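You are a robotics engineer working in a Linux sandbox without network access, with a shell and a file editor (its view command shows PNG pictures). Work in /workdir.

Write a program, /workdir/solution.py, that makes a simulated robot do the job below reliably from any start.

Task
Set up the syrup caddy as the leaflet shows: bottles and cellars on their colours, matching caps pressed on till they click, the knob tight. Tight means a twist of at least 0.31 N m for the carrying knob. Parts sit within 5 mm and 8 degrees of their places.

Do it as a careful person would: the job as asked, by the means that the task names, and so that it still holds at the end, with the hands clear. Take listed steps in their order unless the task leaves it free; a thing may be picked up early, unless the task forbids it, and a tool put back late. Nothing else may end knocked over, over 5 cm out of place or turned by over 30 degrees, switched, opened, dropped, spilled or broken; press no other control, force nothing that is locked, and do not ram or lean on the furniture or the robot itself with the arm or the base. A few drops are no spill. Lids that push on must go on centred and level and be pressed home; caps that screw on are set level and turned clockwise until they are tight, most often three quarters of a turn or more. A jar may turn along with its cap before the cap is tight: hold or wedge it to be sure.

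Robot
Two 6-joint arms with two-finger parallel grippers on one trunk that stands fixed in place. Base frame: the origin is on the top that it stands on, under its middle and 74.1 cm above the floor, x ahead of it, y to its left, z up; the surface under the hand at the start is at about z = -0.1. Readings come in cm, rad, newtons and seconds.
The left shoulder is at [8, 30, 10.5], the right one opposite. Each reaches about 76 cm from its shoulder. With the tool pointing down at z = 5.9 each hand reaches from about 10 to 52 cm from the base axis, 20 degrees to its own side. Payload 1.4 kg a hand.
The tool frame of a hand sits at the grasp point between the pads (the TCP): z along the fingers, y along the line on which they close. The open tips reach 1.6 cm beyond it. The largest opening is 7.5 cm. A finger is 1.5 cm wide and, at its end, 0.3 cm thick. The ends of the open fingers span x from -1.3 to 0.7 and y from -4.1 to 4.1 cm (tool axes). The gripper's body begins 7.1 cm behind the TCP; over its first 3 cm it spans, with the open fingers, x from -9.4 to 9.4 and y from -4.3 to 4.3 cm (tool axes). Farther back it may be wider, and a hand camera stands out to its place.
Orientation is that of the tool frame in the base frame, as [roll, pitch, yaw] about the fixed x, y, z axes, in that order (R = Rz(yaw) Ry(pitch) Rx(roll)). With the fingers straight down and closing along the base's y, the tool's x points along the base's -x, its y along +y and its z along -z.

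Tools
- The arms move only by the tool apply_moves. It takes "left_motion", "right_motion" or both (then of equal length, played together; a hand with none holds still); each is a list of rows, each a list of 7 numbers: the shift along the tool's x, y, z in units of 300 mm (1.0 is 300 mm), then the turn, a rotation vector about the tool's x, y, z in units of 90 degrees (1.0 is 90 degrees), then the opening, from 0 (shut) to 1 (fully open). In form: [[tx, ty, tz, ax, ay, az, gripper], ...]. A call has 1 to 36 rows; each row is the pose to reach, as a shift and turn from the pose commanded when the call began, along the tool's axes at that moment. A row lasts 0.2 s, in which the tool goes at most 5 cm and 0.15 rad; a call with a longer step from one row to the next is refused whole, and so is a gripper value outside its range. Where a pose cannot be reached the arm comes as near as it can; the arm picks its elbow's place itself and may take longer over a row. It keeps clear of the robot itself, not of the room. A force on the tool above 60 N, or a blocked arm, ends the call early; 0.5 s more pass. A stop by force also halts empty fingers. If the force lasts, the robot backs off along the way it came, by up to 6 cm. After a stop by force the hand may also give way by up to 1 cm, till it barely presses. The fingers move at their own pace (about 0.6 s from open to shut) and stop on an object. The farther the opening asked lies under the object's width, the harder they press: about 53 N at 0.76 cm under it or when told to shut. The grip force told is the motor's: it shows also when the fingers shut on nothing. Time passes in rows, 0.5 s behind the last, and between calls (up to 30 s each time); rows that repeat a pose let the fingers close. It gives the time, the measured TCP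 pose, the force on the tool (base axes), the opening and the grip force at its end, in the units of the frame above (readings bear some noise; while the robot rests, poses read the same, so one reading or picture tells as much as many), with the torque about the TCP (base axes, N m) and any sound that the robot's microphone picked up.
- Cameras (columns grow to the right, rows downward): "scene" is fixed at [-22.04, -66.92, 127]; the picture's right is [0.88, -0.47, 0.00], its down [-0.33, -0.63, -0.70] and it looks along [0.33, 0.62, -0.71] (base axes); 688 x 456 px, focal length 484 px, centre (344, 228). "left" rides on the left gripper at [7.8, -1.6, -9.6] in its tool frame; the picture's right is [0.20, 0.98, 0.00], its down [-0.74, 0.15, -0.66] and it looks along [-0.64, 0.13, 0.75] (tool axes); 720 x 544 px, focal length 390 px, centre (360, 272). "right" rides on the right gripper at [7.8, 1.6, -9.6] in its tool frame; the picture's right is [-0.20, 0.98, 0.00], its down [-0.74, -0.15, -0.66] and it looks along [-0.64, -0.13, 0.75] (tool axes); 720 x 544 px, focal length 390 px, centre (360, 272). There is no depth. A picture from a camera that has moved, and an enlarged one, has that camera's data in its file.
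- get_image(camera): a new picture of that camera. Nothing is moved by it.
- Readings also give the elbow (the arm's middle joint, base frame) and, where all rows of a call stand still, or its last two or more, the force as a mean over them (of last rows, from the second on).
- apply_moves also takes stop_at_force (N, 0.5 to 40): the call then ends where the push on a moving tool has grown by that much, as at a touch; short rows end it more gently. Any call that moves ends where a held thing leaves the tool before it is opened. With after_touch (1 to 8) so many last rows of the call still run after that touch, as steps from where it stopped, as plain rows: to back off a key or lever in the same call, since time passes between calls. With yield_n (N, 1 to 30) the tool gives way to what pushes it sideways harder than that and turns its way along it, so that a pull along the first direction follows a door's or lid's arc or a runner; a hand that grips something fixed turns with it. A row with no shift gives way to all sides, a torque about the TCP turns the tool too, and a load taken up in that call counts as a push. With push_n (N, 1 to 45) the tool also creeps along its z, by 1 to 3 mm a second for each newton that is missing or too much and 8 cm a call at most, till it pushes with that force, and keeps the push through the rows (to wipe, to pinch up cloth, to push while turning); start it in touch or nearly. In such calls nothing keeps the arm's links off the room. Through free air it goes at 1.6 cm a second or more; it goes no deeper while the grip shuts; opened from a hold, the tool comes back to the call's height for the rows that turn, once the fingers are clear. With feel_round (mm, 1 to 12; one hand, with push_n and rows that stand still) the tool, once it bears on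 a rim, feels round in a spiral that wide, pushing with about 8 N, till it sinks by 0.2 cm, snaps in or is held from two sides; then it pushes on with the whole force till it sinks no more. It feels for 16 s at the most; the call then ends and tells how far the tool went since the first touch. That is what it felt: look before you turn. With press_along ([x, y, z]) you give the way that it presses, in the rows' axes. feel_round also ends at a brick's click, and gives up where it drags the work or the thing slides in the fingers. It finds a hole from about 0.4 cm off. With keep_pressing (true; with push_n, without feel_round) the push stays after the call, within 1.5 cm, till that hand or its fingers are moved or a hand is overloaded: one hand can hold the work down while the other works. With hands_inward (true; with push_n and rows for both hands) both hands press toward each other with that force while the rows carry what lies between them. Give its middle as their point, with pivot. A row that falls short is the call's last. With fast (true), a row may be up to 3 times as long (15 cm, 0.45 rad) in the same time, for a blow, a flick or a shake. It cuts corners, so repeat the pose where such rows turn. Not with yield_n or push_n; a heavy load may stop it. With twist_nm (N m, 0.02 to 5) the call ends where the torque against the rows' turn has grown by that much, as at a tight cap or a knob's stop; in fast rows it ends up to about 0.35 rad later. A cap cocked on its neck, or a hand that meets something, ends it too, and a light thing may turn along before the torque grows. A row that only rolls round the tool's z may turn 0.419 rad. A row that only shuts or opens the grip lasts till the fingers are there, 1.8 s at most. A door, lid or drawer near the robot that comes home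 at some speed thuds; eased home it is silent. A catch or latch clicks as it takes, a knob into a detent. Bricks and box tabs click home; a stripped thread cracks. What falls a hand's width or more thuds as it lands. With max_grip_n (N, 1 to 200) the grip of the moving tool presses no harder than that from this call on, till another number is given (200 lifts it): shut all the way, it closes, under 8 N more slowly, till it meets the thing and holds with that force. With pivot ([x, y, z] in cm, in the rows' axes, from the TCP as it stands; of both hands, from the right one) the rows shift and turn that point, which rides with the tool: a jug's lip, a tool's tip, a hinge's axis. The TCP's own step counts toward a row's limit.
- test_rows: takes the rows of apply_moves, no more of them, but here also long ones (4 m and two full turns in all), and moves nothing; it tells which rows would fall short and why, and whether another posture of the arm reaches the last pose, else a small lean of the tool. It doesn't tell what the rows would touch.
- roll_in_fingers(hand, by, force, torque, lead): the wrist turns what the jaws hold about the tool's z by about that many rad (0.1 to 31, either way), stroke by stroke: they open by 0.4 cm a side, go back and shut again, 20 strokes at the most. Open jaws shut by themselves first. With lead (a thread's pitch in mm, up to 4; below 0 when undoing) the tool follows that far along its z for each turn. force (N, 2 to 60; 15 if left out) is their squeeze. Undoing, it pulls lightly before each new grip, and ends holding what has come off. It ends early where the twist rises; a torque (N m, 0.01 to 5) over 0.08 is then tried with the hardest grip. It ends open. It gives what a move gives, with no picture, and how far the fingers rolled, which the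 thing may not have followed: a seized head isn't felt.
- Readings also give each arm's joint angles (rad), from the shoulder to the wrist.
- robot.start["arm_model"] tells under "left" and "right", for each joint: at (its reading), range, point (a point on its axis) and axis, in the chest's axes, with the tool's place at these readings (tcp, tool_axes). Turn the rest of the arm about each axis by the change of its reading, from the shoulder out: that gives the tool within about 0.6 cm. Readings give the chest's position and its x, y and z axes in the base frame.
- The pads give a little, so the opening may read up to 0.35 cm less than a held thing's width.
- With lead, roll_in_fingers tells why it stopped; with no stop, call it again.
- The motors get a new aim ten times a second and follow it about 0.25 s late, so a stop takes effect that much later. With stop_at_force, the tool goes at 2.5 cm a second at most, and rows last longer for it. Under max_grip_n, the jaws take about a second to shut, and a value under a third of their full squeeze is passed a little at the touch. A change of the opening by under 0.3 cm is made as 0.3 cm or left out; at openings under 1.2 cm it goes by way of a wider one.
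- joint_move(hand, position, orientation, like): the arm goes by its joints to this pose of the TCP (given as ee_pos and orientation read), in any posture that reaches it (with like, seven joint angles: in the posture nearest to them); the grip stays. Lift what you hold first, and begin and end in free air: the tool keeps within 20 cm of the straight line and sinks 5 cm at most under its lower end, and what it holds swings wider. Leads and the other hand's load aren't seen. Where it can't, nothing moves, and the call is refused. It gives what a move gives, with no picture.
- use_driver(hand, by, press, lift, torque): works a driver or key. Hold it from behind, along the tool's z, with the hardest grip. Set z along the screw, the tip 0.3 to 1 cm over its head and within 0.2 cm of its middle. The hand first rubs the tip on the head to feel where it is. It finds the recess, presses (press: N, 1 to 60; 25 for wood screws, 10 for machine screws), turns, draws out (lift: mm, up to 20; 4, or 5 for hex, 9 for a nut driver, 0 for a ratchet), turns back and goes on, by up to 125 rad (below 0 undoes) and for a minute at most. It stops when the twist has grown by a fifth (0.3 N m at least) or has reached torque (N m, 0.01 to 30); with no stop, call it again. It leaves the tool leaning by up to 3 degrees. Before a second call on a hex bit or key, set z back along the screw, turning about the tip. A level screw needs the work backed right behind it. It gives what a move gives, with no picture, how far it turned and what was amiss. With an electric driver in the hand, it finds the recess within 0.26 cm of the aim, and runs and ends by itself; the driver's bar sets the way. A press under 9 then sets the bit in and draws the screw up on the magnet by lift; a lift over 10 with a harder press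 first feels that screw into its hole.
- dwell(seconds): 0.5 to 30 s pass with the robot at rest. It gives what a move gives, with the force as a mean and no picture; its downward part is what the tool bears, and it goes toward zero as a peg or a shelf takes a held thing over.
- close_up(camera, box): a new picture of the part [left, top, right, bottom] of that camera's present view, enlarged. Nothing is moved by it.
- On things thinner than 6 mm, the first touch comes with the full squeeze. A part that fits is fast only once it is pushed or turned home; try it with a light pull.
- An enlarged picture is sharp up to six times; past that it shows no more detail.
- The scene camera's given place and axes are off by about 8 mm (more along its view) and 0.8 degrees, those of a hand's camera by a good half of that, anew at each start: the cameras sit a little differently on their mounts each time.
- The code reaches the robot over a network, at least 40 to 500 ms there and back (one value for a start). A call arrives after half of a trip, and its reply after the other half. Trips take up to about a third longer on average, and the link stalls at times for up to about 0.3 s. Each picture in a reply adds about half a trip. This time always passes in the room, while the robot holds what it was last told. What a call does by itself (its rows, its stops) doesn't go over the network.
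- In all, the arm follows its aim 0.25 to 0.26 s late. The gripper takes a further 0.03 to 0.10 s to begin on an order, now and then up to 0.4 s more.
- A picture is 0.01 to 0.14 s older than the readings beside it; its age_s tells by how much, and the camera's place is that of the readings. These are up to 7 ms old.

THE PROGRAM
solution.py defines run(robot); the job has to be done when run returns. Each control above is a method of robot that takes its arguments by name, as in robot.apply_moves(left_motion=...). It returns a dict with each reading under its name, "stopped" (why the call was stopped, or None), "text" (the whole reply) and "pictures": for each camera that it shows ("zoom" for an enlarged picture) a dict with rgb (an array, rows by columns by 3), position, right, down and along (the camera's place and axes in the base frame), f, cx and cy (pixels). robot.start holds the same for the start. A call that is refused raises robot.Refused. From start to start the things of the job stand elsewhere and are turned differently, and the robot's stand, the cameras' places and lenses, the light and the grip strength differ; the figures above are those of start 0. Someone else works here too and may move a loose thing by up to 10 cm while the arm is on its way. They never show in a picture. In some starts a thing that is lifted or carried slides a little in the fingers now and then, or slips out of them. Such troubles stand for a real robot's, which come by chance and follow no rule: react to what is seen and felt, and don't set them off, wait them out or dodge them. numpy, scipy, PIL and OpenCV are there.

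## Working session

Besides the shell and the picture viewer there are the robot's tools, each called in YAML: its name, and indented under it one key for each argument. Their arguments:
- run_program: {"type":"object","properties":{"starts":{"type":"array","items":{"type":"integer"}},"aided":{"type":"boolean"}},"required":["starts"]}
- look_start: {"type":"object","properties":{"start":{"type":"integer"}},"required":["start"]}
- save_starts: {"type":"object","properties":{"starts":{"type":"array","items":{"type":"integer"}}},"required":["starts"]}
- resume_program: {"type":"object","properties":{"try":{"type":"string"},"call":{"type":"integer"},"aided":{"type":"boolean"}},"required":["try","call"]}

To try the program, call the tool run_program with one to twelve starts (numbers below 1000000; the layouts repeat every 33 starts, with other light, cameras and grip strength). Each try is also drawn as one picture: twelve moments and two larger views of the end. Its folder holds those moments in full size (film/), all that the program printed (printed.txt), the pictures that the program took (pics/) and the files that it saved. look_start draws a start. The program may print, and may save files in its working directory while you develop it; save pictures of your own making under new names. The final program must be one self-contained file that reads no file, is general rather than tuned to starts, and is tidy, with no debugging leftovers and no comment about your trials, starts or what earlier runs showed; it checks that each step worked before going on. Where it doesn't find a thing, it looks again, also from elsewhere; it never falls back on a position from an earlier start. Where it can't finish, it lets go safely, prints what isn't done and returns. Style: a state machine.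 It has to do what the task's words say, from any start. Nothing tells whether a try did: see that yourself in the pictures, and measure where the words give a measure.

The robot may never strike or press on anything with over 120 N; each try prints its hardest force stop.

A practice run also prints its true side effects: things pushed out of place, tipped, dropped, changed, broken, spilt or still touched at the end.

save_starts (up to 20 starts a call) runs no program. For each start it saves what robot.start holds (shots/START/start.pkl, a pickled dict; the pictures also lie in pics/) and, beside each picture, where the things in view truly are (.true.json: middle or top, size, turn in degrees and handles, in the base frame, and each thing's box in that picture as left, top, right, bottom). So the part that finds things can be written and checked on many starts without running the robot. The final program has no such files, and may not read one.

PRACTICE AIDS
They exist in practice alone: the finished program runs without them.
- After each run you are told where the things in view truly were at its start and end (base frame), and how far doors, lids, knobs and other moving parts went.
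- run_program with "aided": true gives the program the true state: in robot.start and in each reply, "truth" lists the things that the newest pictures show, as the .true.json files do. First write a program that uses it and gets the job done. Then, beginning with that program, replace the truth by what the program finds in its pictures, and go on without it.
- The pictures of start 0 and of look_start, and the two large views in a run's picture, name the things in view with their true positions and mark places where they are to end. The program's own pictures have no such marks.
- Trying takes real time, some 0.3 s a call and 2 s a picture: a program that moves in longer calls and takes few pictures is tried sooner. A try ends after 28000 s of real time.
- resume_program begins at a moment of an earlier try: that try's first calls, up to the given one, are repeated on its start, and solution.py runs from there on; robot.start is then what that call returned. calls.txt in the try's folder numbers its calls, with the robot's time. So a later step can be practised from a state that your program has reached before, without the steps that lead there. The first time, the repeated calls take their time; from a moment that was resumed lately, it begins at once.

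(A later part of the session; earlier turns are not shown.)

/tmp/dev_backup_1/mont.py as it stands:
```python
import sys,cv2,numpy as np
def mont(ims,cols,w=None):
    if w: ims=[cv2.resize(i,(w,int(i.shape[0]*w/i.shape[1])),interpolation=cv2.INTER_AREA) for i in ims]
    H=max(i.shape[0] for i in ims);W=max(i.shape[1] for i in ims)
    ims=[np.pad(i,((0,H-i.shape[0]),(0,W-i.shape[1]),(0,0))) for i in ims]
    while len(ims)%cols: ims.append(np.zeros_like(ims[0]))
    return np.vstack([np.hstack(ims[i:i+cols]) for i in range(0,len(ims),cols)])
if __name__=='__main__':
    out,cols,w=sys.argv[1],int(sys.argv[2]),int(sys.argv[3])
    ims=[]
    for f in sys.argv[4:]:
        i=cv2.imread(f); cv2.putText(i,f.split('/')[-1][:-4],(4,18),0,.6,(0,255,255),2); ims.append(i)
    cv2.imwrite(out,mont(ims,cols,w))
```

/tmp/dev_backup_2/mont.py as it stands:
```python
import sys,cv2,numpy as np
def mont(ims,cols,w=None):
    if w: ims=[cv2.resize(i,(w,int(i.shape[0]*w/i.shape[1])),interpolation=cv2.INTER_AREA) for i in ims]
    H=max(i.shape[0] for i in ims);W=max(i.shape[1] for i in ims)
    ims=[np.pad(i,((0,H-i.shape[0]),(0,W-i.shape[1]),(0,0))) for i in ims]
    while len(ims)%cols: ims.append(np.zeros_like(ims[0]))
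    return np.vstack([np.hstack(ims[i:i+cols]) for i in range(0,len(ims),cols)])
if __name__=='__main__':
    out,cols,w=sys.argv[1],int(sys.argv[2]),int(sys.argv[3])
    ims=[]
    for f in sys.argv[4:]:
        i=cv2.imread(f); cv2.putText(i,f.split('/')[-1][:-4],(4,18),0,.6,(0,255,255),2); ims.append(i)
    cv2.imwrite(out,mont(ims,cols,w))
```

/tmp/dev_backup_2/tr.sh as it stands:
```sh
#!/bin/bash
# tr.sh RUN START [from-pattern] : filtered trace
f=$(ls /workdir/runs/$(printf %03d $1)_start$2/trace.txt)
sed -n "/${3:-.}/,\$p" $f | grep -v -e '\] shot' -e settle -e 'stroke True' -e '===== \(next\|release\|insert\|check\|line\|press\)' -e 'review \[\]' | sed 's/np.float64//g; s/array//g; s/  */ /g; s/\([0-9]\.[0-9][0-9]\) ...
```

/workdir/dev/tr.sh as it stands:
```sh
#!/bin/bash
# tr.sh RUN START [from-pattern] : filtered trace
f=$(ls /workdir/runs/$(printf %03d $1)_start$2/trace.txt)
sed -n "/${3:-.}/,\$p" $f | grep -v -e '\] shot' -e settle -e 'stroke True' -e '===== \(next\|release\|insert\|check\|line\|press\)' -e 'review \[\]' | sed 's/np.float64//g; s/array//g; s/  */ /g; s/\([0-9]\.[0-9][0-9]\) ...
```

```bash
cd /workdir; W=230 dev/tr.sh 21 0 | head -120
```

```text
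[0|0|1] ===== begin None
[6|9|1] ===== calibrate None
[9|17|2] sight caddy 0.96 282
[9|17|2] new caddy mark [26.19 1.67 1.63]
[12|25|3] sight caddy 0.91 307
[14|30|3] sight caddy 0.92 304
[16|36|4] sight caddy 0.96 264
[18|41|5] sight caddy 0.93 288
[32|77|6] ===== calibrate None
[35|85|8] sight caddy 0.90 286
[38|94|9] sight caddy 0.93 301
[40|100|10] sight caddy 0.96 313
[42|106|10] sight caddy 0.89 295
[45|116|12] sight caddy 0.97 273
[56|140|13] ===== survey None
[56|140|13] memory 256.90
[56|140|16] find guide plate [(0.87, [43.4, -23.8])]
[56|140|17] find red cap [(0.87, [33.5, 18.9])]
[56|140|18] find yellow cap [(0.89, [33.2, 33.0])]
[56|140|21] find green cap [(0.7, [24.8, 18.2]), (0.17, [24.8, 17.2]), (0.17, [24.1, 18.0]), (0.0, [25.2, 25.0]), (0.08, [25.7, 18.2]), (0.19, [24.5, 19.1]), (0.05, [25.3, 19.1]), (0.08, [40.1, 30.3])]
[56|140|21] find blue cap [(0.82, [25.4, 24.9])]
[56|140|23] find red bottle [(0.82, [45.4, 33.3])]
[56|140|24] find yellow bottle [(0.86, [45.7, 19.2])]
[56|140|26] find green bottle [(0.83, [39.1, 29.6])]
[56|140|27] find blue bottle [(0.82, [45.5, 26.3])]
[56|140|29] find knob [(0.81, [32.7, -31.2])]
[56|140|30] find sign [(0.84, [26.4, -29.3])]
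[56|140|32] find short spacer [(0.79, [27.6, -21.7])]
[56|140|34] find long spacer [(0.79, [29.3, -16.0])]
[56|140|36] find black cellar [(0.84, [38.7, 35.7])]
[56|140|36] find white cellar [(0.17, [36.0, -39.1]), (0.86, [25.1, 35.3])]
[56|140|37] cellars [np.float32(41.34), np.float32(120.30)]
[56|140|42] at caddy [26. 0.79 1.23 26.6 ] [25.96 0.89 -0.1 27. 0. ]
[56|140|42] at guide plate [ 43.35 -23.79 1.27 94.29] [ 43.3 -23.8 1.2 -86. 0. ]
[56|140|42] at red cap [33.52 18.9 0.39 0.02] [ 33.4 18.9 0.3 -89. 0. ]
[56|140|42] at yellow cap [33.21 32.97 0.37 0.03] [ 33.1 32.9 0.3 -89. 0. ]
[56|140|42] at green cap [24.78 18.19 0.41 0.1 ] [ 24.7 18.2 0.3 149. 0. ]
[56|140|42] at blue cap [25.36 24.94 0.39 0.28] [25.3 24.9 0.3 60. 0. ]
[56|140|42] at red bottle [45.33 33.27 0.38 0.24] [ 45.1 33.2 0.3 -89. 0. ]
[56|140|42] at yellow bottle [45.62 19.18 0.41 -0.28] [ 45.4 19.2 0.3 -89. 0. ]
[56|140|42] at green bottle [39.07 29.59 0.41 -0.11] [ 38.9 29.5 0.3 -89. 0. ]
[56|140|42] at blue bottle [45.48 26.23 0.39 -0.14] [ 45.2 26.2 0.3 -89. 0. ]
[56|140|42] at knob [ 32.58 -31.12 0.42 0.06] [ 32.5 -31.1 0.3 -86. 0. ]
[56|140|42] at sign [ 26.44 -29.58 0.38 94.26] [ 26.4 -29.6 0.3 -86. 0. ]
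[56|140|42] at short spacer [ 27.56 -21.67 0.39 -0.2 ] [ 27.5 -21.6 0.3 -152. 0. ]
[56|140|42] at long spacer [ 29.24 -15.95 0.38 -0.09] [ 29.2 -15.9 0.3 -150. 0. ]
[56|140|42] at black cellar [38.7 35.71 0.39 0.04] [ 38.5 35.6 0.3 -45. 0. ]
[56|140|42] at white cellar [25.11 35.31 0.4 0.06] [ 25. 35.2 0.3 -60. 0. ]
[56|140|42] ===== pick short spacer
[56|140|46] grasp right rank 0 score -1.25 tilt 20 take -0.43 set -0.64 slide 5.7 False
[59|177|46] hover 10.34 (101, 0.72) [ 0.02 -0.01 0.02 0. -0. 0. ]
[63|185|46] gripped 0.00 2.60 10.90 [-0.02 0.09 0.02]
[63|185|46] TROUBLE pick the fingers did not get the short spacer [ 32.3 -26.5 0.3 -154. 0. ]
[63|185|46] ===== recover short spacer
[65|187|46] ===== survey short spacer
[65|187|46] memory 329.06
[71|204|47] renewed caddy [-0.47 0.33 0.02] 0.98
[71|204|47] renewed guide plate [ 0.21 0.37 -0.11] 0.96
[71|204|47] renewed long spacer [-0.42 0.11 -0.02] 0.75
[71|204|48] find short spacer [(0.76, [32.3, -26.4])]
[71|204|48] at short spacer [ 32.47 -26.54 0.31 -1.33] [ 32.3 -26.5 0.3 -154. 0. ]
[71|204|48] ===== pick short spacer
[71|204|52] grasp right rank 0 score -1.08 tilt 12 take -0.33 set -0.72 slide 5.7 False
[73|214|52] hover 10.35 (96, 0.70) [-0.02 0. -0. -0. 0. -0. ]
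[75|218|52] gripped 2.48 2.60 31.60 [ 0.03 -0.15 0.08]
[78|224|53] in hand (65, 0.34, ([ 0.05, 0.01, -0.05, -0.25, 0.78, 0.05])) (66, 0.33, ([ 0.41, 0.08, -0.59, -0.28, -1.56, 0.22])) [ 25.8 0.8 15.2 155. 1. ]
[78|224|53] TROUBLE line_up the short spacer does not sit in the fingers as it should [ 25.8 0.8 15.2 155. 1. ]
[78|224|53] ===== recover short spacer
[79|225|53] ===== survey short spacer
[79|225|53] memory 340.71
[79|225|53] at short spacer None [ 25.8 0.8 15.6 155. 1. ]
[81|226|53] in hand (65, 0.34, ([ 0.06, 0.01, -0.06, -0.31, 0.62, 0.06])) (65, 0.34, ([ 0.03, -0.01, 0.24, 0.81, -5.72, -0.78])) [ 25.8 0.9 15.1 155. 1. ]
[81|226|53] TROUBLE line_up the short spacer does not sit in the fingers as it should [ 25.8 0.9 15.1 155. 1. ]
[81|226|53] ===== recover short spacer
[82|227|53] ===== set_down short spacer
[86|235|53] ===== pick short spacer
[86|235|57] grasp right rank 0 score -1.06 tilt 12 take -0.30 set -0.72 slide 5.7 False
[88|241|57] hover 10.33 (95, 0.76) [-0.02 -0.01 -0.03 -0. 0. -0. ]
[90|246|57] gripped 2.48 2.60 26.10 [0.02 0.13 0.15]
[93|252|57] in hand (67, 0.36, ([-0.09, -0.01, -0.21, 0.14, 1.12, -0.04])) (70, 0.4, ([ 0.34, 0.15, -0.85, -0.17, -0.31, 0.23])) [ 25.8 0.8 15.5 154. 0. ]
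[93|252|57] TROUBLE line_up the short spacer does not sit in the fingers as it should [ 25.8 0.8 15.5 154. 0. ]
[93|252|57] ===== recover short spacer
[94|253|57] ===== survey short spacer
[94|253|57] memory 340.71
[94|253|57] at short spacer None [ 25.8 0.8 15.5 154. 0. ]
[96|254|58] in hand (66, 0.38, ([-0.08, -0.01, -0.22, -0.1 , 1.2 , 0.01])) (76, 0.42, ([ 0.58, 0.08, -1.05, 0.04, -11.79, -0.01])) [ 25.8 0.8 15.5 154. 0. ]
[96|254|58] TROUBLE line_up the short spacer does not sit in the fingers as it should [ 25.8 0.8 15.5 154. 0. ]
[96|254|58] ===== recover short spacer
[97|255|58] ===== survey short spacer
[97|255|58] memory 340.71
[97|255|58] at short spacer None [ 25.8 0.8 15.5 154. 0. ]
[99|256|58] in hand (67, 0.36, ([-0.14, -0.04, 0. , 0.09, 0.17, -0.02])) (69, 0.41, ([ 0.33, 0.14, -0.84, -0.15, -0.52, 0.2 ])) [ 25.8 0.8 15.5 154. 0. ]
[99|256|58] TROUBLE line_up the short spacer does not sit in the fingers as it should [ 25.8 0.8 15.5 154. 0. ]
[99|256|58] ===== recover short spacer
[100|257|58] ===== set_down short spacer
[104|265|58] ===== pick short spacer
[104|265|62] grasp right rank 0 score -1.06 tilt 12 take -0.30 set -0.72 slide 5.7 False
[106|271|63] hover 10.36 (95, 0.78) [-0.03 -0. -0.03 -0. 0. -0. ]
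[109|277|63] gripped 2.48 2.60 26.00 [ 0.05 0.05 -0.07]
[112|283|63] in hand (65, 0.35, ([-0.09, -0.06, -0.02, 0.16, -0.24, -0.03])) (68, 0.41, ([ -0.03, 0.1 , -0.45, -0.03, -15.69, 0.03])) [ 25.8 0.5 15.5 154. 0. ]
[112|283|63] TROUBLE line_up the short spacer does not sit in the fingers as it should [ 25.8 0.5 15.5 154. 0. ]
[112|283|63] ===== recover short spacer
[113|284|63] ===== survey short spacer
[113|284|63] memory 340.71
[113|284|63] at short spacer None [ 25.9 0.7 15.9 154. 0. ]
[115|285|63] in hand (63, 0.33, ([-0.05, -0.03, -0.23, -0.09, 1.23, 0.03])) (65, 0.45, ([ 0.16, 0.03, -0.46, -0.27, 1.77, 0.26])) [ 26. 0.7 15.6 154. 0. ]
[115|285|63] TROUBLE line_up the short spacer does not sit in the fingers as it should [ 26. 0.7 15.6 154. 0. ]
[115|285|63] ===== recover short spacer
[116|286|63] ===== survey short spacer
[116|286|63] memory 340.71
[116|286|63] at short spacer None [ 26. 0.7 16. 154. 0. ]
[118|288|63] in hand (66, 0.41, ([-0.01, -0.03, -0.27, -0.34, 1.02, 0.08])) (65, 0.54, ([ 0.13, 0.01, -0.43, -0.1 , 1.48, 0.1 ])) [ 26. 0.8 15.6 154. 0. ]
[118|288|63] follow None None
[121|291|64] in hand (67, 0.48, ([ 0.07, 0.02, -0.07, -0.35, 0.61, 0.08])) (65, 0.42, ([ 0.15, 0.06, -0.16, 0.06, 0.95, -0.04])) [ 25.7 1. 15.3 154. 1. ]
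[121|291|64] follow None None
[125|297|64] peck 0 [0. 0.] [ 0.02 -0.05 0.42] [-0.03 -0.08 -0.77] [ 0.2 1. -0.1]
[126|300|64] down 5.72 [-0.05 0.03 5.84] [-0.5 -0.4 -0.1]
[129|303|64] follow None None
[129|303|64] check (51, 0.54) [-0.04 0.04 -0.01] 0.00 [ 26. 0.9 1.1 154. 0. ] [25.96 0.89 -0.1 27. 0. ]
[129|303|64] review [('short spacer', 51, 0.55)] 269 0.90
```

```bash
cd /workdir; grep -n -e "shot" -e "in hand" runs/021_start0/trace.txt | sed -n 20,50p | cut -c1-120; cat dev/t9.py; cat dev/t10.py
```

```text
34:[56|140|13] shot 20 right
72:[59|177|46] shot 21 right
82:[67|192|46] shot 22 right
83:[69|198|47] shot 23 right
84:[71|204|47] shot 24 right
93:[73|214|52] shot 25 right
99:[78|224|53] shot 26 right
100:[78|224|53] in hand (65, 0.34, array([ 0.05,  0.01, -0.05, -0.25,  0.78,  0.05])) (66, 0.33, array([ 0.41,  0.08, -0
107:[81|226|53] shot 27 right
108:[81|226|53] in hand (65, 0.34, array([ 0.06,  0.01, -0.06, -0.31,  0.62,  0.06])) (65, 0.34, array([ 0.03, -0.01,  0
115:[88|241|57] shot 28 right
121:[93|252|57] shot 29 right
122:[93|252|57] in hand (67, 0.36, array([-0.09, -0.01, -0.21,  0.14,  1.12, -0.04])) (70, 0.4, array([ 0.34,  0.15, -0.
129:[96|254|58] shot 30 right
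130:[96|254|58] in hand (66, 0.38, array([-0.08, -0.01, -0.22, -0.1 ,  1.2 ,  0.01])) (76, 0.42, array([  0.58,   0.08, 
137:[99|256|58] shot 31 right
138:[99|256|58] in hand (67, 0.36, array([-0.14, -0.04,  0.  ,  0.09,  0.17, -0.02])) (69, 0.41, array([ 0.33,  0.14, -0
145:[106|271|62] shot 32 right
152:[112|283|63] shot 33 right
153:[112|283|63] in hand (65, 0.35, array([-0.09, -0.06, -0.02,  0.16, -0.24, -0.03])) (68, 0.41, array([ -0.03,   0.1 ,
160:[115|285|63] shot 34 right
161:[115|285|63] in hand (63, 0.33, array([-0.05, -0.03, -0.23, -0.09,  1.23,  0.03])) (65, 0.45, array([ 0.16,  0.03, -
168:[118|288|63] shot 35 right
169:[118|288|63] in hand (66, 0.41, array([-0.01, -0.03, -0.27, -0.34,  1.02,  0.08])) (65, 0.54, array([ 0.13,  0.01, -
174:[121|291|63] shot 36 right
175:[121|291|64] in hand (67, 0.48, array([ 0.07,  0.02, -0.07, -0.35,  0.61,  0.08])) (65, 0.42, array([ 0.15,  0.06, -
186:[129|303|64] shot 37 right
190:[131|308|64] shot 38 right
197:[133|315|66] shot 39 right
204:[140|328|66] shot 40 right
205:[140|328|67] in hand (182, 0.82, array([-0.08,  0.12,  0.08, -0.03,  0.01, -0.03])) (183, 0.85, array([-0.09,  0.12,
from mock import *
from mont import mont
import sys
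ims=[]
things={t.name:t for t in make_things()}
for a in sys.argv[2:]:
    run,n=a.rsplit(':',1); d=load_raw(run,int(n))
    job,_=load_job(run,0); m=job.scene.calibration.models[d['hand']]; m.errors=d['errors']
    shot=load_shot(run,int(n),job.scene); th=job.scene.things[d['load']]
    fit=job.scene.find_load(shot,th,d['load_pose'])
    print(a,fit.quality,shot.view.painted(th.shape,fit.pose,[shot.own_hand()]))
    im=draw(shot,[(th.shape,fit.pose,(0,255,255),[shot.own_hand()])],2)
    c=shot.view.project(apply(fit.pose,th.shape.middle))*2; r=int(sys.argv[1])
    ims.append(cv2.getRectSubPix(im,(2*r,2*r),tuple(c)))
cv2.imwrite('/workdir/pics/m.png',mont(ims,3,520))
"""t10.py cols width RUN:START:SHOT ... : shots with the model at the next checkpoint drawn in"""
from mock import *
from mont import mont
import sys,re
ims=[]
for a in sys.argv[3:]:
    run,n=a.rsplit(':',1); n=int(n)
    call=int(re.search(r'\[(\d+)\|[^\]]*\] shot %d '%n,open(rundir(run)+'/trace.txt').read()).group(1))
    cs=sorted(int(f[-8:-4]) for f in glob.glob(rundir(run)+'/ckpt_*')); c=next((c for c in cs if c>=call),cs[-1])
    job,_=load_job(run,c); shot=load_shot(run,n,job.scene); d=shot.raw
    extra=[(job.scene.things[d['load']].shape,inverse(shot.model.eye())@d['load_pose'])] if d['load'] else []
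    im=draw_scene(shot,job.scene,2,extra); cv2.putText(im,a,(6,1070),0,1.5,(0,255,255),3); ims.append(im)
cv2.imwrite('/workdir/pics/m.png',mont(ims,int(sys.argv[1]),int(sys.argv[2])))
```

```bash
cd /workdir/dev; python t9.py 170 21:0:26 21:0:29 21:0:33 21:2:22 21:4:22 21:5:22 2>&1 | cut -c1-200
```

```text
[0|0|1] in hand (65, 0.34, array([ 0.05,  0.01, -0.05, -0.25,  0.78,  0.05])) (66, 0.33, array([ 0.41,  0.08, -0.59, -0.28, -1.56,  0.22])) [ 25.8   0.8  15.2 155.    1. ]
21:0:26 0.3384615384615385 1.0
[0|0|1] in hand (67, 0.36, array([-0.09, -0.01, -0.21,  0.14,  1.12, -0.04])) (70, 0.4, array([ 0.34,  0.15, -0.85, -0.17, -0.31,  0.23])) [ 25.8   0.8  15.5 154.    0. ]
21:0:29 0.3582089552238806 1.0
[0|0|1] in hand (65, 0.35, array([-0.09, -0.06, -0.02,  0.16, -0.24, -0.03])) (68, 0.41, array([ -0.03,   0.1 ,  -0.45,  -0.03, -15.69,   0.03])) [ 25.8   0.5  15.5 154.    0. ]
21:0:33 0.35384615384615387 1.0
[0|0|1] in hand (72, 0.72, array([-0.04, -0.04,  0.03, -0.08, -1.16,  0.01])) (69, 0.72, array([-0.05, -0.03,  0.05, -0.03, -1.81,  0.04])) [  31.9    6.6   14.7 -174.     0. ]
21:2:22 0.7222222222222222 1.0
[0|0|1] in hand (75, 0.41, array([ 0.04,  0.02,  0.08, -0.18, -1.38,  0.02])) (81, 0.42, array([ 0.72,  0.18, -1.15,  0.22, -6.14, -0.05])) [ 26.2 -11.4  15.3 -85.    0. ]
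21:4:22 0.41333333333333333 1.0
Traceback (most recent call last):
  File "/workdir/dev/t9.py", line 9, in <module>
    shot=load_shot(run,int(n),job.scene); th=job.scene.things[d['load']]
                                             ~~~~~~~~~~~~~~~~^^^^^^^^^^^
KeyError: None
```

View /workdir/pics/m.png

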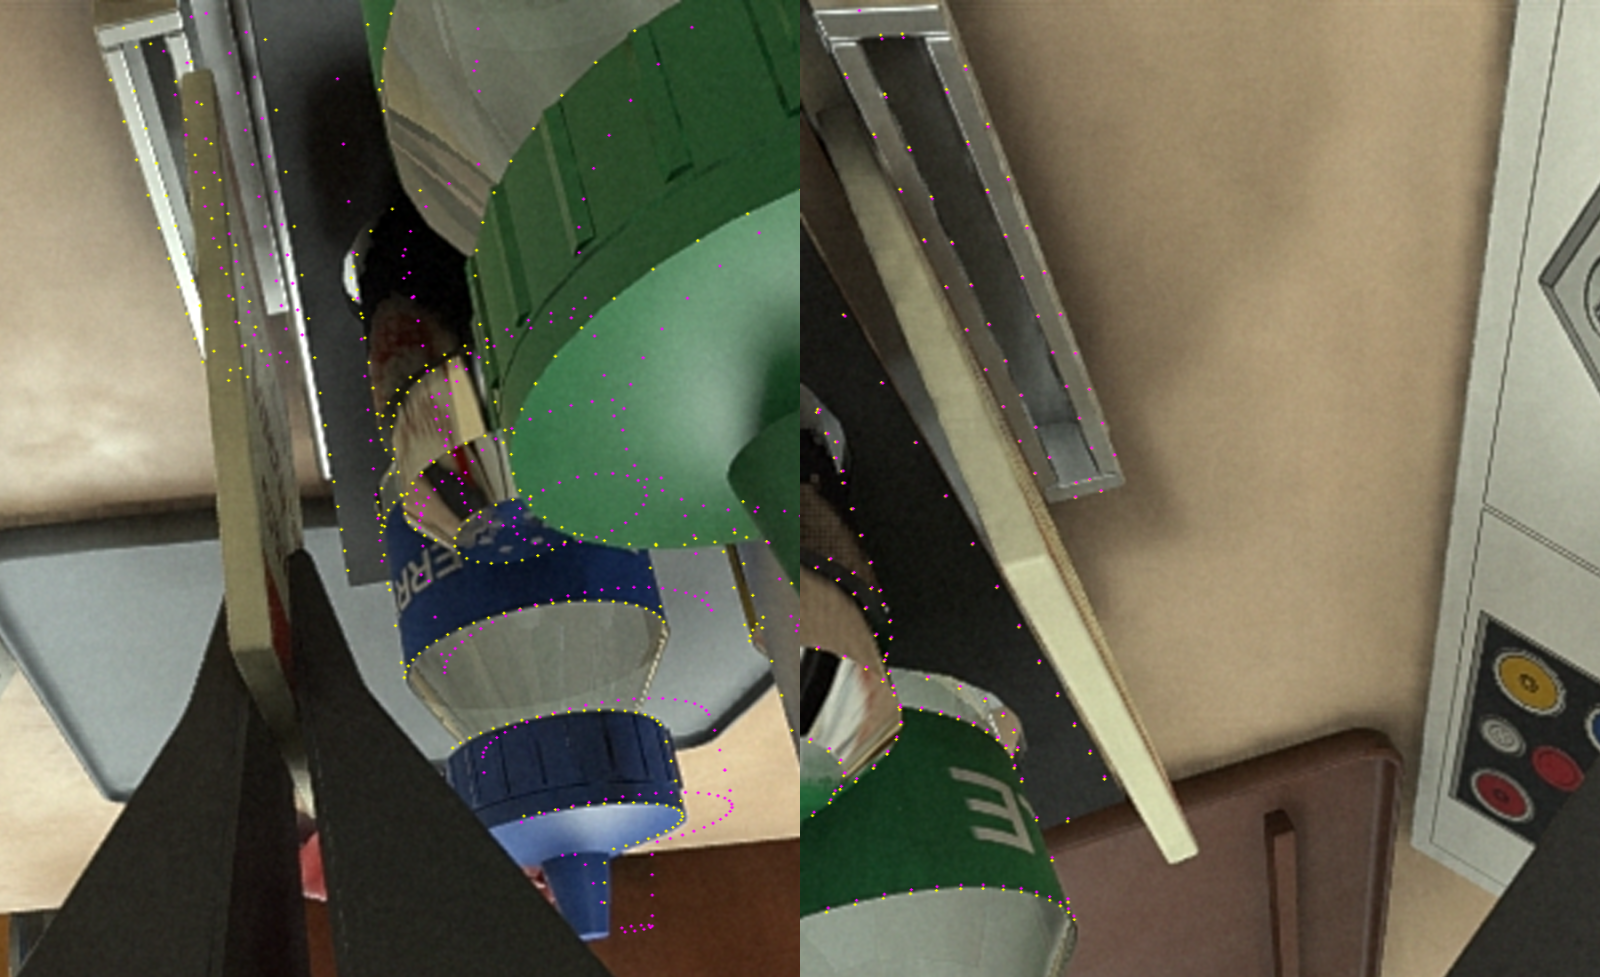

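```bash
cd /workdir/dev; for s in 0 2 4 5 7 9 10 11 13 14 15; do grep -B1 -m1 "in hand" ../runs/021_start$s/trace.txt | cut -c1-60 | tr '\n' ' '; echo; done; python t9.py 170 21:0:26 21:0:29 21:0:33 21:2:22 21:4:22 21:7:22 2>&1 | cut -c1-200
```

```text
[78|224|53] shot 26 right [78|224|53] in hand (65, 0.34, array([ 0.05,  0.01, -0.05, - 
[59|179|45] shot 22 left [59|179|45] in hand (72, 0.72, array([-0.04, -0.04,  0.03, - 
[61|175|45] shot 22 right [61|175|45] in hand (75, 0.41, array([ 0.04,  0.02,  0.08, - 
[70|212|56] shot 25 right [70|212|56] in hand (75, 0.63, array([-0.14, -0.  , -0.06, - 
[62|171|48] shot 22 right [62|171|48] in hand (69, 0.65, array([-0.03,  0.03, -0.01,   
[63|197|45] shot 22 right [63|197|45] in hand (76, 0.78, array([-0.07, -0.  , -0.09,   
[63|180|46] shot 22 right [63|180|46] in hand (65, 0.65, array([-0.12,  0.05,  0.03,   
[62|187|44] shot 22 right [62|187|44] in hand (64, 0.78, array([ 0.11, -0.01, -0.05, - 
[63|168|46] shot 22 right [63|168|46] in hand (77, 0.75, array([-0.03, -0.06,  0.02, - 
[65|191|47] shot 23 left [65|191|48] in hand (72, 0.56, array([-0.06,  0.2 ,  0.02, - 
[65|188|45] shot 22 left [65|188|45] in hand (73, 0.81, array([-0.2 ,  0.13, -0.04, - 
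[0|0|1] in hand (65, 0.34, array([ 0.05,  0.01, -0.05, -0.25,  0.78,  0.05])) (66, 0.33, array([ 0.41,  0.08, -0.59, -0.28, -1.56,  0.22])) [ 25.8   0.8  15.2 155.    1. ]
21:0:26 0.3384615384615385 1.0
[0|0|1] in hand (67, 0.36, array([-0.09, -0.01, -0.21,  0.14,  1.12, -0.04])) (70, 0.4, array([ 0.34,  0.15, -0.85, -0.17, -0.31,  0.23])) [ 25.8   0.8  15.5 154.    0. ]
21:0:29 0.3582089552238806 1.0
[0|0|1] in hand (65, 0.35, array([-0.09, -0.06, -0.02,  0.16, -0.24, -0.03])) (68, 0.41, array([ -0.03,   0.1 ,  -0.45,  -0.03, -15.69,   0.03])) [ 25.8   0.5  15.5 154.    0. ]
21:0:33 0.35384615384615387 1.0
[0|0|1] in hand (72, 0.72, array([-0.04, -0.04,  0.03, -0.08, -1.16,  0.01])) (69, 0.72, array([-0.05, -0.03,  0.05, -0.03, -1.81,  0.04])) [  31.9    6.6   14.7 -174.     0. ]
21:2:22 0.7222222222222222 1.0
[0|0|1] in hand (75, 0.41, array([ 0.04,  0.02,  0.08, -0.18, -1.38,  0.02])) (81, 0.42, array([ 0.72,  0.18, -1.15,  0.22, -6.14, -0.05])) [ 26.2 -11.4  15.3 -85.    0. ]
21:4:22 0.41333333333333333 1.0
[0|0|1] in hand (69, 0.65, array([-0.03,  0.03, -0.01,  0.  ,  0.63, -0.  ])) (69, 0.65, array([-0.06,  0.03,  0.03, -0.04,  1.05,  0.07])) [  20.5  -11.1   14.7 -146.     1. ]
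21:7:22 0.6521739130434783 1.0
```

View /workdir/pics/m.png

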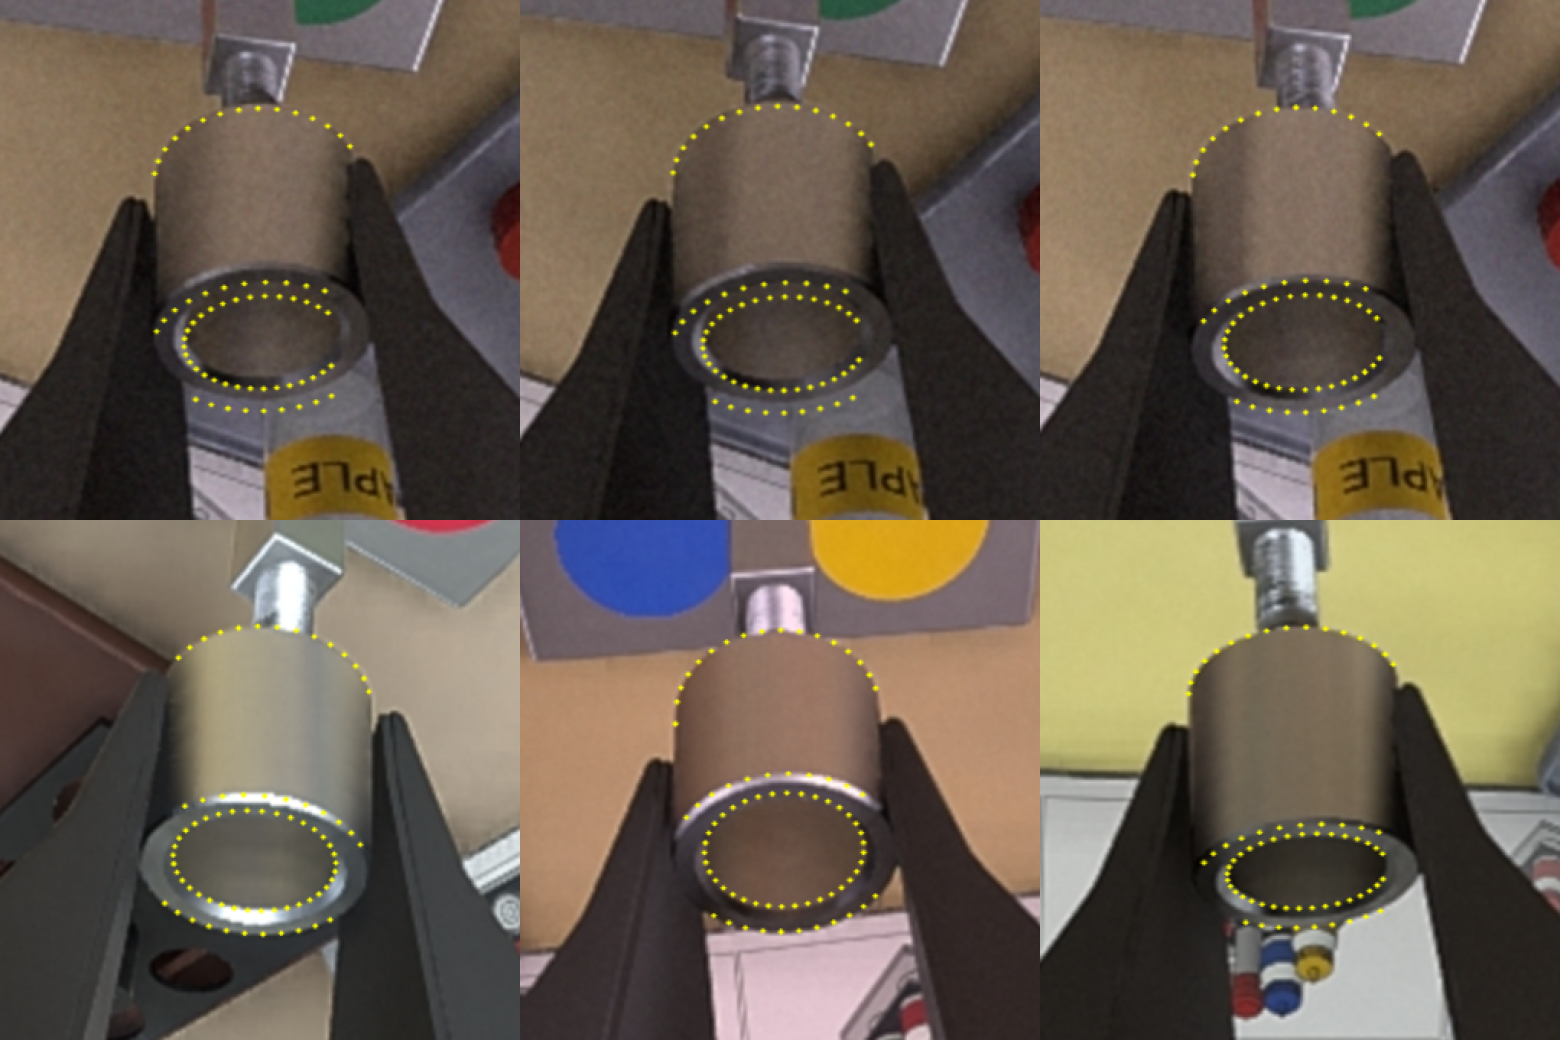

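```bash
cd /workdir; W=250 dev/tr.sh 21 0 "===== tighten" | head -75
```

```text
[414|847|82] ===== tighten knob
[415|849|82] tighten 3.00 0.38 [-0.09 0.11 -0.14] [ 0.4 -0.1 8.4] [0.49 0.5 2.2 ] 3.39
[416|851|82] tighten 6.00 0.34 [-0.06 0.13 -0.14] [-0.2 0.7 7.2] [0.44 0.76 2.87] 3.39
[417|852|82] tighten 9.00 0.46 [-0.02 0.16 -0.15] [-0.5 1.3 8.6] [0.46 0.93 3.34] 3.39
[418|854|82] tighten 12.00 0.40 [-0.07 0.13 -0.15] [ 0.3 -0.6 7.3] [0.91 1.01 3.28] 3.39
[419|855|82] tighten 15.00 0.43 [ 0.02 0.16 -0.15] [ 0. -0.1 6.7] [0.9 1.17 3.3 ] 3.39
[420|856|82] tighten 18.00 0.42 [-0.09 0.25 -0.15] [ 0.8 -0.4 6.6] [0.89 0.9 2.94] 3.39
[421|858|82] tighten 21.00 0.40 [-0.08 0.25 -0.16] [ 0.2 -0.4 8.1] [1.08 0.89 3.06] 3.39
[425|862|82] follow None None
[425|862|83] check (108, 0.84) [ 0.04 0.01 -0.03] 0.34 [25.7 0.9 13. -5. 0. ] [25.69 0.92 -0.1 14. 0. ]
[425|862|83] review [('guide plate', 89, 0.49)] 420 0.76
[425|862|83] ===== pick green bottle
[425|862|85] grasp left rank 0 score -0.46 tilt 0 take -0.24 set -0.04 slide 0.0 False
[428|872|85] hover 5.79 (98, 0.61) [-0.01 -0.02 -0.04 0. -0. 0. ]
[428|872|85] review [('green cap', 53, 0.58)] 0 0
[431|878|85] gripped 4.51 4.60 31.10 [-0.15 -0.02 -0.26]
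[434|885|85] in hand (92, 0.68, ([-0. , 0.11, -0.06, -0.03, -0.37, -0. ])) (92, 0.66, ([-0. , 0.12, -0.06, -0.09, -0.46, 0.01])) [ 29.7 6.7 5.2 171. 0. ]
[434|885|85] follow None None
[437|888|86] in hand (92, 0.64, ([-0. , 0. , -0. , -0.01, -0.08, -0.01])) (92, 0.64, ([-0. , 0. , -0. , -0.03, -0.09, 0. ])) [ 29.8 6.4 5.2 171. 0. ]
[437|888|86] follow None None
[437|888|86] review [('guide plate', 29, 0.24)] 250 0.86
[440|894|86] peck 0 [0. 0.] [ 0.04 -0.01 0.37] [-0.03 -0.01 -0.03] [ 2.1 -1.7 6.3]
[444|900|86] peck 1 [-0.06 0.05] [-0.01 0.15 0.32] [-0.07 0.06 0.04] [1.8 0.2 5.1]
[448|907|86] peck 2 [ 0.01 -0.11] [ 0.04 -0.17 0.03] [-0.03 -0.09 0.01] [-0.2 0.2 4.7]
[452|914|86] peck 3 [0.08 0.11] [0.05 0.2 0.28] [0.07 0.14 0. ] [ 1.8 -0.9 4.7]
[456|920|86] peck 4 [-0.16 -0.03] [-0.28 -0.04 0.08] [-0.07 -0.16 0.04] [ 1.6 -2. 4. ]
[460|927|86] peck 5 [ 0.15 -0.1 ] [0.1 0.09 0.05] [ 0.25 -0.07 0.01] [-0.7 -0.5 4.1]
[464|933|86] peck 6 [-0.05 0.19] [-0.05 0.18 0.22] [-0.02 0.24 0.01] [ 1.6 -0.5 4.6]
[467|938|86] peck 7 [-0.1 -0.19] [-0.05 -0.18 0.34] [-0.06 -0.1 -0.01] [1. 0. 4.9]
[467|938|86] TROUBLE insert the green bottle does not go in [ 29.6 6.3 4.1 170. 0. ]
[467|938|86] ===== recover green bottle
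[468|940|86] ===== survey green bottle
[468|940|86] memory 404.95
[468|940|86] at short spacer [26.02 0.85 1.21 26.7 ] [ 26. 0.9 1.1 154. 0. ]
[470|940|87] in hand (91, 0.74, ([-0.01, 0. , -0. , -0.09, -0.33, -0.01])) (92, 0.7, ([-0.01, 0. , -0.01, -0.07, -0.35, -0. ])) [ 29.6 6.3 5.3 170. 0. ]
[470|940|87] follow None None
[470|940|87] review [('guide plate', 38, 0.18)] 285 0.86
[473|944|87] in hand (92, 0.69, ([-0. , 0.01, -0. , -0.1 , -0.07, -0.01])) (92, 0.69, ([-0. , 0.01, -0. , -0.09, -0.08, -0.01])) [ 29.9 6.4 5.1 171. 0. ]
[473|944|87] follow None None
[473|944|87] review [('guide plate', 43, 0.23)] 254 0.84
[476|949|87] peck 0 [0. 0.] [0.02 0.03 0.29] [0.11 0.05 0.01] [-0.6 -0.3 4. ]
[480|956|87] peck 1 [-0.06 0.05] [-0.04 0.05 0.23] [-0.02 0.17 0.03] [ 2.9 -1. 5.7]
[484|963|87] peck 2 [ 0.01 -0.11] [ 0.2 -0.28 0.22] [-0.02 -0.08 0.03] [ 0.7 -1.6 5.7]
[488|969|87] peck 3 [0.08 0.11] [0.17 0.13 0.18] [0.16 0.1 0.03] [ 2.4 -0.1 3.9]
[492|976|87] peck 4 [-0.16 -0.03] [-0.09 0.04 0.18] [-0.2 -0.02 0. ] [ 0.6 -1. 4.9]
[496|982|88] peck 5 [ 0.15 -0.1 ] [0.04 0.02 0.02] [ 0.07 -0.1 -0.03] [2.5 0.7 4.9]
[500|988|88] peck 6 [-0.05 0.19] [-0.01 0.25 0.07] [-0.01 0.21 0.04] [ 2. -0.7 4.4]
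[504|995|88] peck 7 [-0.1 -0.19] [-0.32 -0.17 0.04] [-0.09 -0.25 -0.03] [ 2.3 -1.7 4.1]
[508|1002|88] peck 8 [0.21 0.08] [0.16 0.06 0.35] [ 0.26 0.04 -0.01] [ 1. -0.9 5. ]
[512|1008|88] peck 9 [-0.22 0.09] [-0.4 0.15 0.13] [-0.27 -0.11 0.04] [ 2.1 -2.4 5.1]
[516|1015|88] peck 10 [ 0.11 -0.23] [0.1 0.01 0.02] [ 0.23 -0.24 0.01] [ 1.4 -0.9 4.9]
[520|1022|88] peck 11 [0.08 0.25] [0.15 0.17 0.32] [-0.07 0.28 -0.04] [ 2.9 -0.8 6.8]
[524|1028|88] peck 12 [-0.24 -0.14] [-0.23 -0.07 0.37] [-0.26 -0.12 -0.02] [ 2.5 -2.5 5.6]
[528|1035|88] peck 13 [ 0.28 -0.06] [0.42 0.07 0.18] [ 0.3 -0.05 0. ] [ 2.2 -0.8 4.8]
[528|1035|88] TROUBLE insert the green bottle does not go in [ 30. 6.3 4.1 166. 0. ]
[528|1035|88] ===== recover green bottle
[529|1036|88] ===== survey green bottle
[529|1036|88] memory 404.95
[529|1036|88] at short spacer [26.02 0.85 1.21 26.7 ] [ 26. 0.9 1.1 154. 0. ]
[531|1037|88] in hand (92, 0.71, ([ 0.01, -0.01, -0.01, 0.12, -0.34, -0.01])) (92, 0.7, ([ 0.01, -0.01, -0.01, 0.1 , -0.37, 0. ])) [ 30. 6.3 4.9 166. 0. ]
[531|1037|88] follow None None
[531|1037|88] review [('guide plate', 30, 0.2)] 240 0.85
[533|1039|89] in hand (92, 0.7, ([-0. , 0. , 0. , -0.04, 0.01, -0.01])) (92, 0.69, ([-0. , 0. , 0. , -0.04, 0. , -0. ])) [ 29.8 6.4 5.1 166. 0. ]
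[533|1039|89] follow None None
[533|1039|89] review [('guide plate', 50, 0.18)] 277 0.81
[536|1044|89] peck 0 [0. 0.] [0.04 0.01 0.42] [0.14 0.09 0.02] [ 2.8 -2.2 6.1]
[540|1051|89] peck 1 [-0.06 0.05] [-0.02 0.08 0.3 ] [-0.12 0.04 0.01] [ 1. -0.8 5.6]
[544|1057|89] peck 2 [ 0.01 -0.11] [ 0.05 -0.07 0.14] [ 0.01 -0.01 0.02] [ 1.5 -0.3 5.4]
[548|1064|89] peck 3 [0.08 0.11] [0.08 0.17 0.06] [ 0.14 0.09 -0. ] [ 1.1 -1. 4.4]
[552|1070|89] peck 4 [-0.16 -0.03] [-0.07 0.08 0.31] [-0.17 -0.04 -0. ] [ 0.9 -0.5 5.5]
[556|1077|89] peck 5 [ 0.15 -0.1 ] [0.03 0.05 0.26] [ 0.26 -0.15 0.01] [ 2.6 -1.5 5.7]
[560|1083|89] peck 6 [-0.05 0.19] [0.03 0.15 0.18] [-0.1 0.17 0.05] [ 3.1 -2.1 4.5]
[564|1090|89] peck 7 [-0.1 -0.19] [-0.19 -0.18 0.29] [-0.04 -0.21 0. ] [ 2. -0.6 5. ]
[568|1096|89] peck 8 [0.21 0.08] [0.25 0.24 0.07] [0.35 0.19 0.01] [ 2.3 -1. 6.6]
[571|1101|89] peck 9 [-0.22 0.09] [-0.24 0.13 0.43] [-0.18 0.02 0.01] [ 1.1 -0.3 6.2]
```

```bash
cd /workdir; grep -h "follow" runs/021_start*/trace.txt | grep -vc "None None"; W=220 dev/tr.sh 21 4 "pick blue bottle" | head -40; echo; W=220 dev/tr.sh 21 14 "pick black cellar" | head -40
```

```text
0
[384|763|72] ===== pick blue bottle
[384|763|76] grasp right rank 0 score -1.18 tilt 36 take -0.32 set -0.40 slide 0.0 False
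[386|771|76] hover 5.71 (85, 0.87) [-0.05 0.01 -0.02 0. -0. -0. ]
[390|778|76] gripped 4.51 4.60 27.10 [-0.21 -0.01 -0.03]
[393|784|77] in hand (93, 0.73, ([-0.06, 0.19, -0.05, -0.52, 0.61, 0.39])) (93, 0.9, ([ 0.1 , 0.22, -0.37, -0.25, -0.22, 0.81])) [ 32.1 -14.3 4.8 -58. 2. ]
[393|784|77] follow None None
[395|786|77] in hand (92, 0.92, ([ 0. , -0. , -0. , 0.03, 0.03, -0.02])) (92, 0.92, ([ 0. , -0. , -0. , 0.01, 0.04, -0.04])) [ 32.4 -14.1 4.9 -57. 1. ]
[395|786|77] follow None None
[399|792|77] peck 0 [0. 0.] [-0.02 0.04 0.31] [-0.11 0.07 -0.53] [2.4 0.7 0.7]
[400|794|77] down 0.00 [-0.13 0.14 0.86] [ 1.4 -3.8 6.7]
[400|794|77] TROUBLE insert the blue bottle jams on its way in [ 32.2 -14. 1.7 -57. 0. ]
[400|794|77] ===== recover blue bottle
[401|795|78] ===== survey blue bottle
[401|795|78] memory 393.82
[403|796|78] in hand (93, 0.88, ([ 0.01, 0. , -0.01, 0.01, -0.01, -0.01])) (92, 0.83, ([ 0.01, -0. , -0.01, 0. , 0.15, -0. ])) [ 32. -14.3 2.9 -57. 3. ]
[403|796|78] follow None None
[403|796|78] renewed green bottle [ 0.55 -0.03 0.05] 0.60
[403|796|78] renewed black cellar [0.5 0.26 0.08] 0.87
[403|796|78] review [('guide plate', 70, 0.43), ('green bottle', 106, 0.6)] 286 0.66
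[406|800|78] in hand (93, 0.92, ([-0.01, -0. , 0.01, 0.02, -0.04, -0.02])) (92, 0.86, ([-0.01, 0.01, -0.1 , 0.09, -1.78, -0.27])) [ 32.4 -13.9 5. -57. 0. ]
[406|800|78] follow None None
[406|800|78] renewed green bottle [ 0.38 0.04 -0.01] 0.69
[406|800|78] review [('guide plate', 76, 0.38)] 269 0.68
[410|806|79] peck 0 [0. 0.] [-0.15 0.06 0.33] [-0. 0.4 0.19] [ 0.7 -0.9 5.6]
[414|812|79] peck 1 [-0.06 0.05] [-0.05 -0.09 0.28] [0.02 0.35 0.17] [2.6 0. 8.1]
[418|818|79] peck 2 [ 0.01 -0.11] [-0.13 -0.11 0.23] [-0.13 -0.14 0.16] [ 1.3 -1.4 7.5]
[422|824|79] peck 3 [0.08 0.11] [0.07 0.17 0.2 ] [0.07 0.23 0.14] [ 0.2 -1.5 8.4]
[426|830|79] peck 4 [-0.16 -0.03] [0.08 0.14 0.17] [0. 0.2 0.13] [ 0. -0.9 10.5]
[430|836|79] peck 5 [ 0.15 -0.1 ] [0.09 0.01 0.13] [0.08 0.01 0.11] [ 0.9 0.3 12.4]
[434|841|79] peck 6 [-0.05 0.19] [0.02 0.11 0.16] [-0.02 0.19 0.12] [ 1.1 -2.2 12.4]
[438|847|79] peck 7 [-0.1 -0.19] [0.01 0.02 0.11] [ 0.02 -0.03 0.07] [ 0.9 -0.7 12.4]
[442|853|79] peck 8 [0.21 0.08] [ 0.01 -0.01 0.15] [0. 0.05 0.1 ] [-1.7 -1.4 12. ]
[446|859|79] peck 9 [-0.22 0.09] [-0.04 0.11 0.11] [-0.02 0.08 0.1 ] [ 2.4 -1.7 12.8]
[450|865|79] peck 10 [ 0.11 -0.23] [ 0.01 -0. 0.11] [0.01 0.01 0.08] [ 0.5 -0.4 12. ]
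[454|871|79] peck 11 [0.08 0.25] [0.01 0.07 0.12] [-0. 0.13 0.08] [ 0.6 -2.6 14.2]
[458|877|79] peck 12 [-0.24 -0.14] [-0.08 0.12 0.09] [-0.11 0.16 0.07] [ 1.4 -1. 13. ]
[462|883|79] peck 13 [ 0.28 -0.06] [ 0.03 -0.19 0.14] [ 0.02 -0.13 0.04] [ 0.7 -1.6 14.7]
[462|883|79] TROUBLE insert the blue bottle does not go in [ 32.4 -14. 3.9 -58. 1. ]
[462|883|79] ===== recover blue bottle
[463|884|79] ===== survey blue bottle

[97|245|51] ===== pick black cellar
[97|245|55] grasp left rank 0 score -0.67 tilt -4 take -0.02 set -0.40 slide 0.0 False
[100|256|55] hover 6.85 (139, 1.03) [ 0.01 0.03 0.01 -0. 0. -0. ]
[103|262|55] gripped 2.89 3.00 29.70 [ 0.01 0.1 -0.24]
[106|269|56] in hand (89, 1.05, ([ 0.05, 0.12, -0.05, -0.08, 0.01, 0.06])) (97, 1.02, ([ 0.08, 0.12, -0.08, -0.1 , -0.1 , -0.14])) [ 38.4 -1.5 4.2 -18. 0. ]
[106|269|56] follow None None
[109|272|56] in hand (93, 1.03, ([ 0. , -0. , 0. , 0.03, 0.02, 0.12])) (92, 1.01, ([-0. , -0. , 0. , 0.01, 0.02, 0. ])) [ 38.3 -1.4 3.6 -17. 1. ]
[109|272|56] follow None None
[113|278|56] peck 0 [0. 0.] [-0.02 0.03 0.32] [-0.07 0.13 -0.76] [-1.7 1.6 -1.2]
[114|280|56] down 0.00 [ 0. -0.08 0.04] [ 2.8 -3. 0. ]
[117|282|56] follow None None
[117|282|57] check (114, 0.99) [-0. -0.1 0.03] 0.28 [ 38.4 -1.5 0.3 -18. 0. ] [42.19 -1. -0.9 97. 0. ]
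[117|282|57] ===== pick white cellar
[117|282|59] grasp left rank 1 score -2.91 tilt 28 take -0.01 set -2.07 slide 0.0 False
[119|291|60] hover 5.38 (123, 0.91) [-0.03 -0.01 0.02 0. 0. -0. ]
[121|295|60] gripped 2.81 2.70 27.10 [ 0.05 -0.11 0.01]
[124|301|60] in hand (60, 0.98, ([-0.14, -0.05, 0.02, 0.05, 0.11, -0.03])) (61, 0.96, ([-0.14, -0.05, 0.02, 0.04, 0.02, -0.1 ])) [ 46.3 -0.5 4.2 -147. 0. ]
[124|301|60] follow None None
[127|304|60] in hand (59, 1.02, ([-0. , 0. , 0. , 0.01, -0.07, -0.01])) (59, 1.04, ([-0. , 0. , 0. , 0.02, -0.11, -0.04])) [ 46. -0.6 4.3 -147. 0. ]
[127|304|60] follow None None
[131|310|60] peck 0 [0. 0.] [0.08 0.02 0.45] [ 0.06 -0.03 -0.6 ] [ 0.2 -1.5 -0.2]
[132|312|60] down 0.00 [ 0.25 -0.29 0.94] [ 1.6 -1.6 4.3]
[132|312|60] TROUBLE insert the white cellar jams on its way in [ 46.3 -0.8 1.2 -147. 1. ]
[132|312|60] ===== recover white cellar
[133|313|60] ===== survey white cellar
[133|313|60] memory 405.65
[135|314|61] in hand (63, 1.03, ([ 0. , -0. , -0. , -0.02, -0.01, 0. ])) (63, 1.03, ([ 0. , -0. , -0. , -0.01, -0.01, 0.03])) [ 46.1 -0.6 4.3 -147. 0. ]
[135|314|61] follow None None
[136|314|61] in hand (60, 1.02, ([-0.01, -0. , 0.01, -0.04, 0.04, 0.01])) (62, 1.03, ([-0. , 0. , 0. , -0.01, 0.01, 0.02])) [ 46.1 -0.6 4.3 -147. 0. ]
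[136|314|61] follow None None
[140|321|61] peck 0 [0. 0.] [0.14 0.11 0.22] [ 0.07 0.14 -0.93] [ 3.3 -2.6 1.1]
[141|322|61] down 0.00 [ 0.23 -0.08 0.98] [ 2.6 -4. 3.2]
[141|322|61] TROUBLE insert the white cellar jams on its way in [ 46.2 -0.7 1.2 -148. 1. ]
[141|322|61] ===== recover white cellar
[142|324|61] ===== survey white cellar
[142|324|61] memory 405.65
[144|324|61] in hand (55, 0.98, ([-0. , -0.01, 0. , -0.07, 0.02, 0.04])) (55, 0.95, ([-0. , -0.01, 0. , -0.03, 0.02, 0.09])) [ 46. -0.6 4.2 -148. 0. ]
[144|324|61] follow None None
[146|326|62] in hand (61, 0.94, ([ 0.01, 0.01, -0. , 0.08, 0.01, -0.05])) (64, 0.72, ([-0.35, 0.03, 0.35, 0.17, -2.53, -0.43])) [ 46.1 -0.7 4. -148. 1. ]
[146|326|62] follow None None
```

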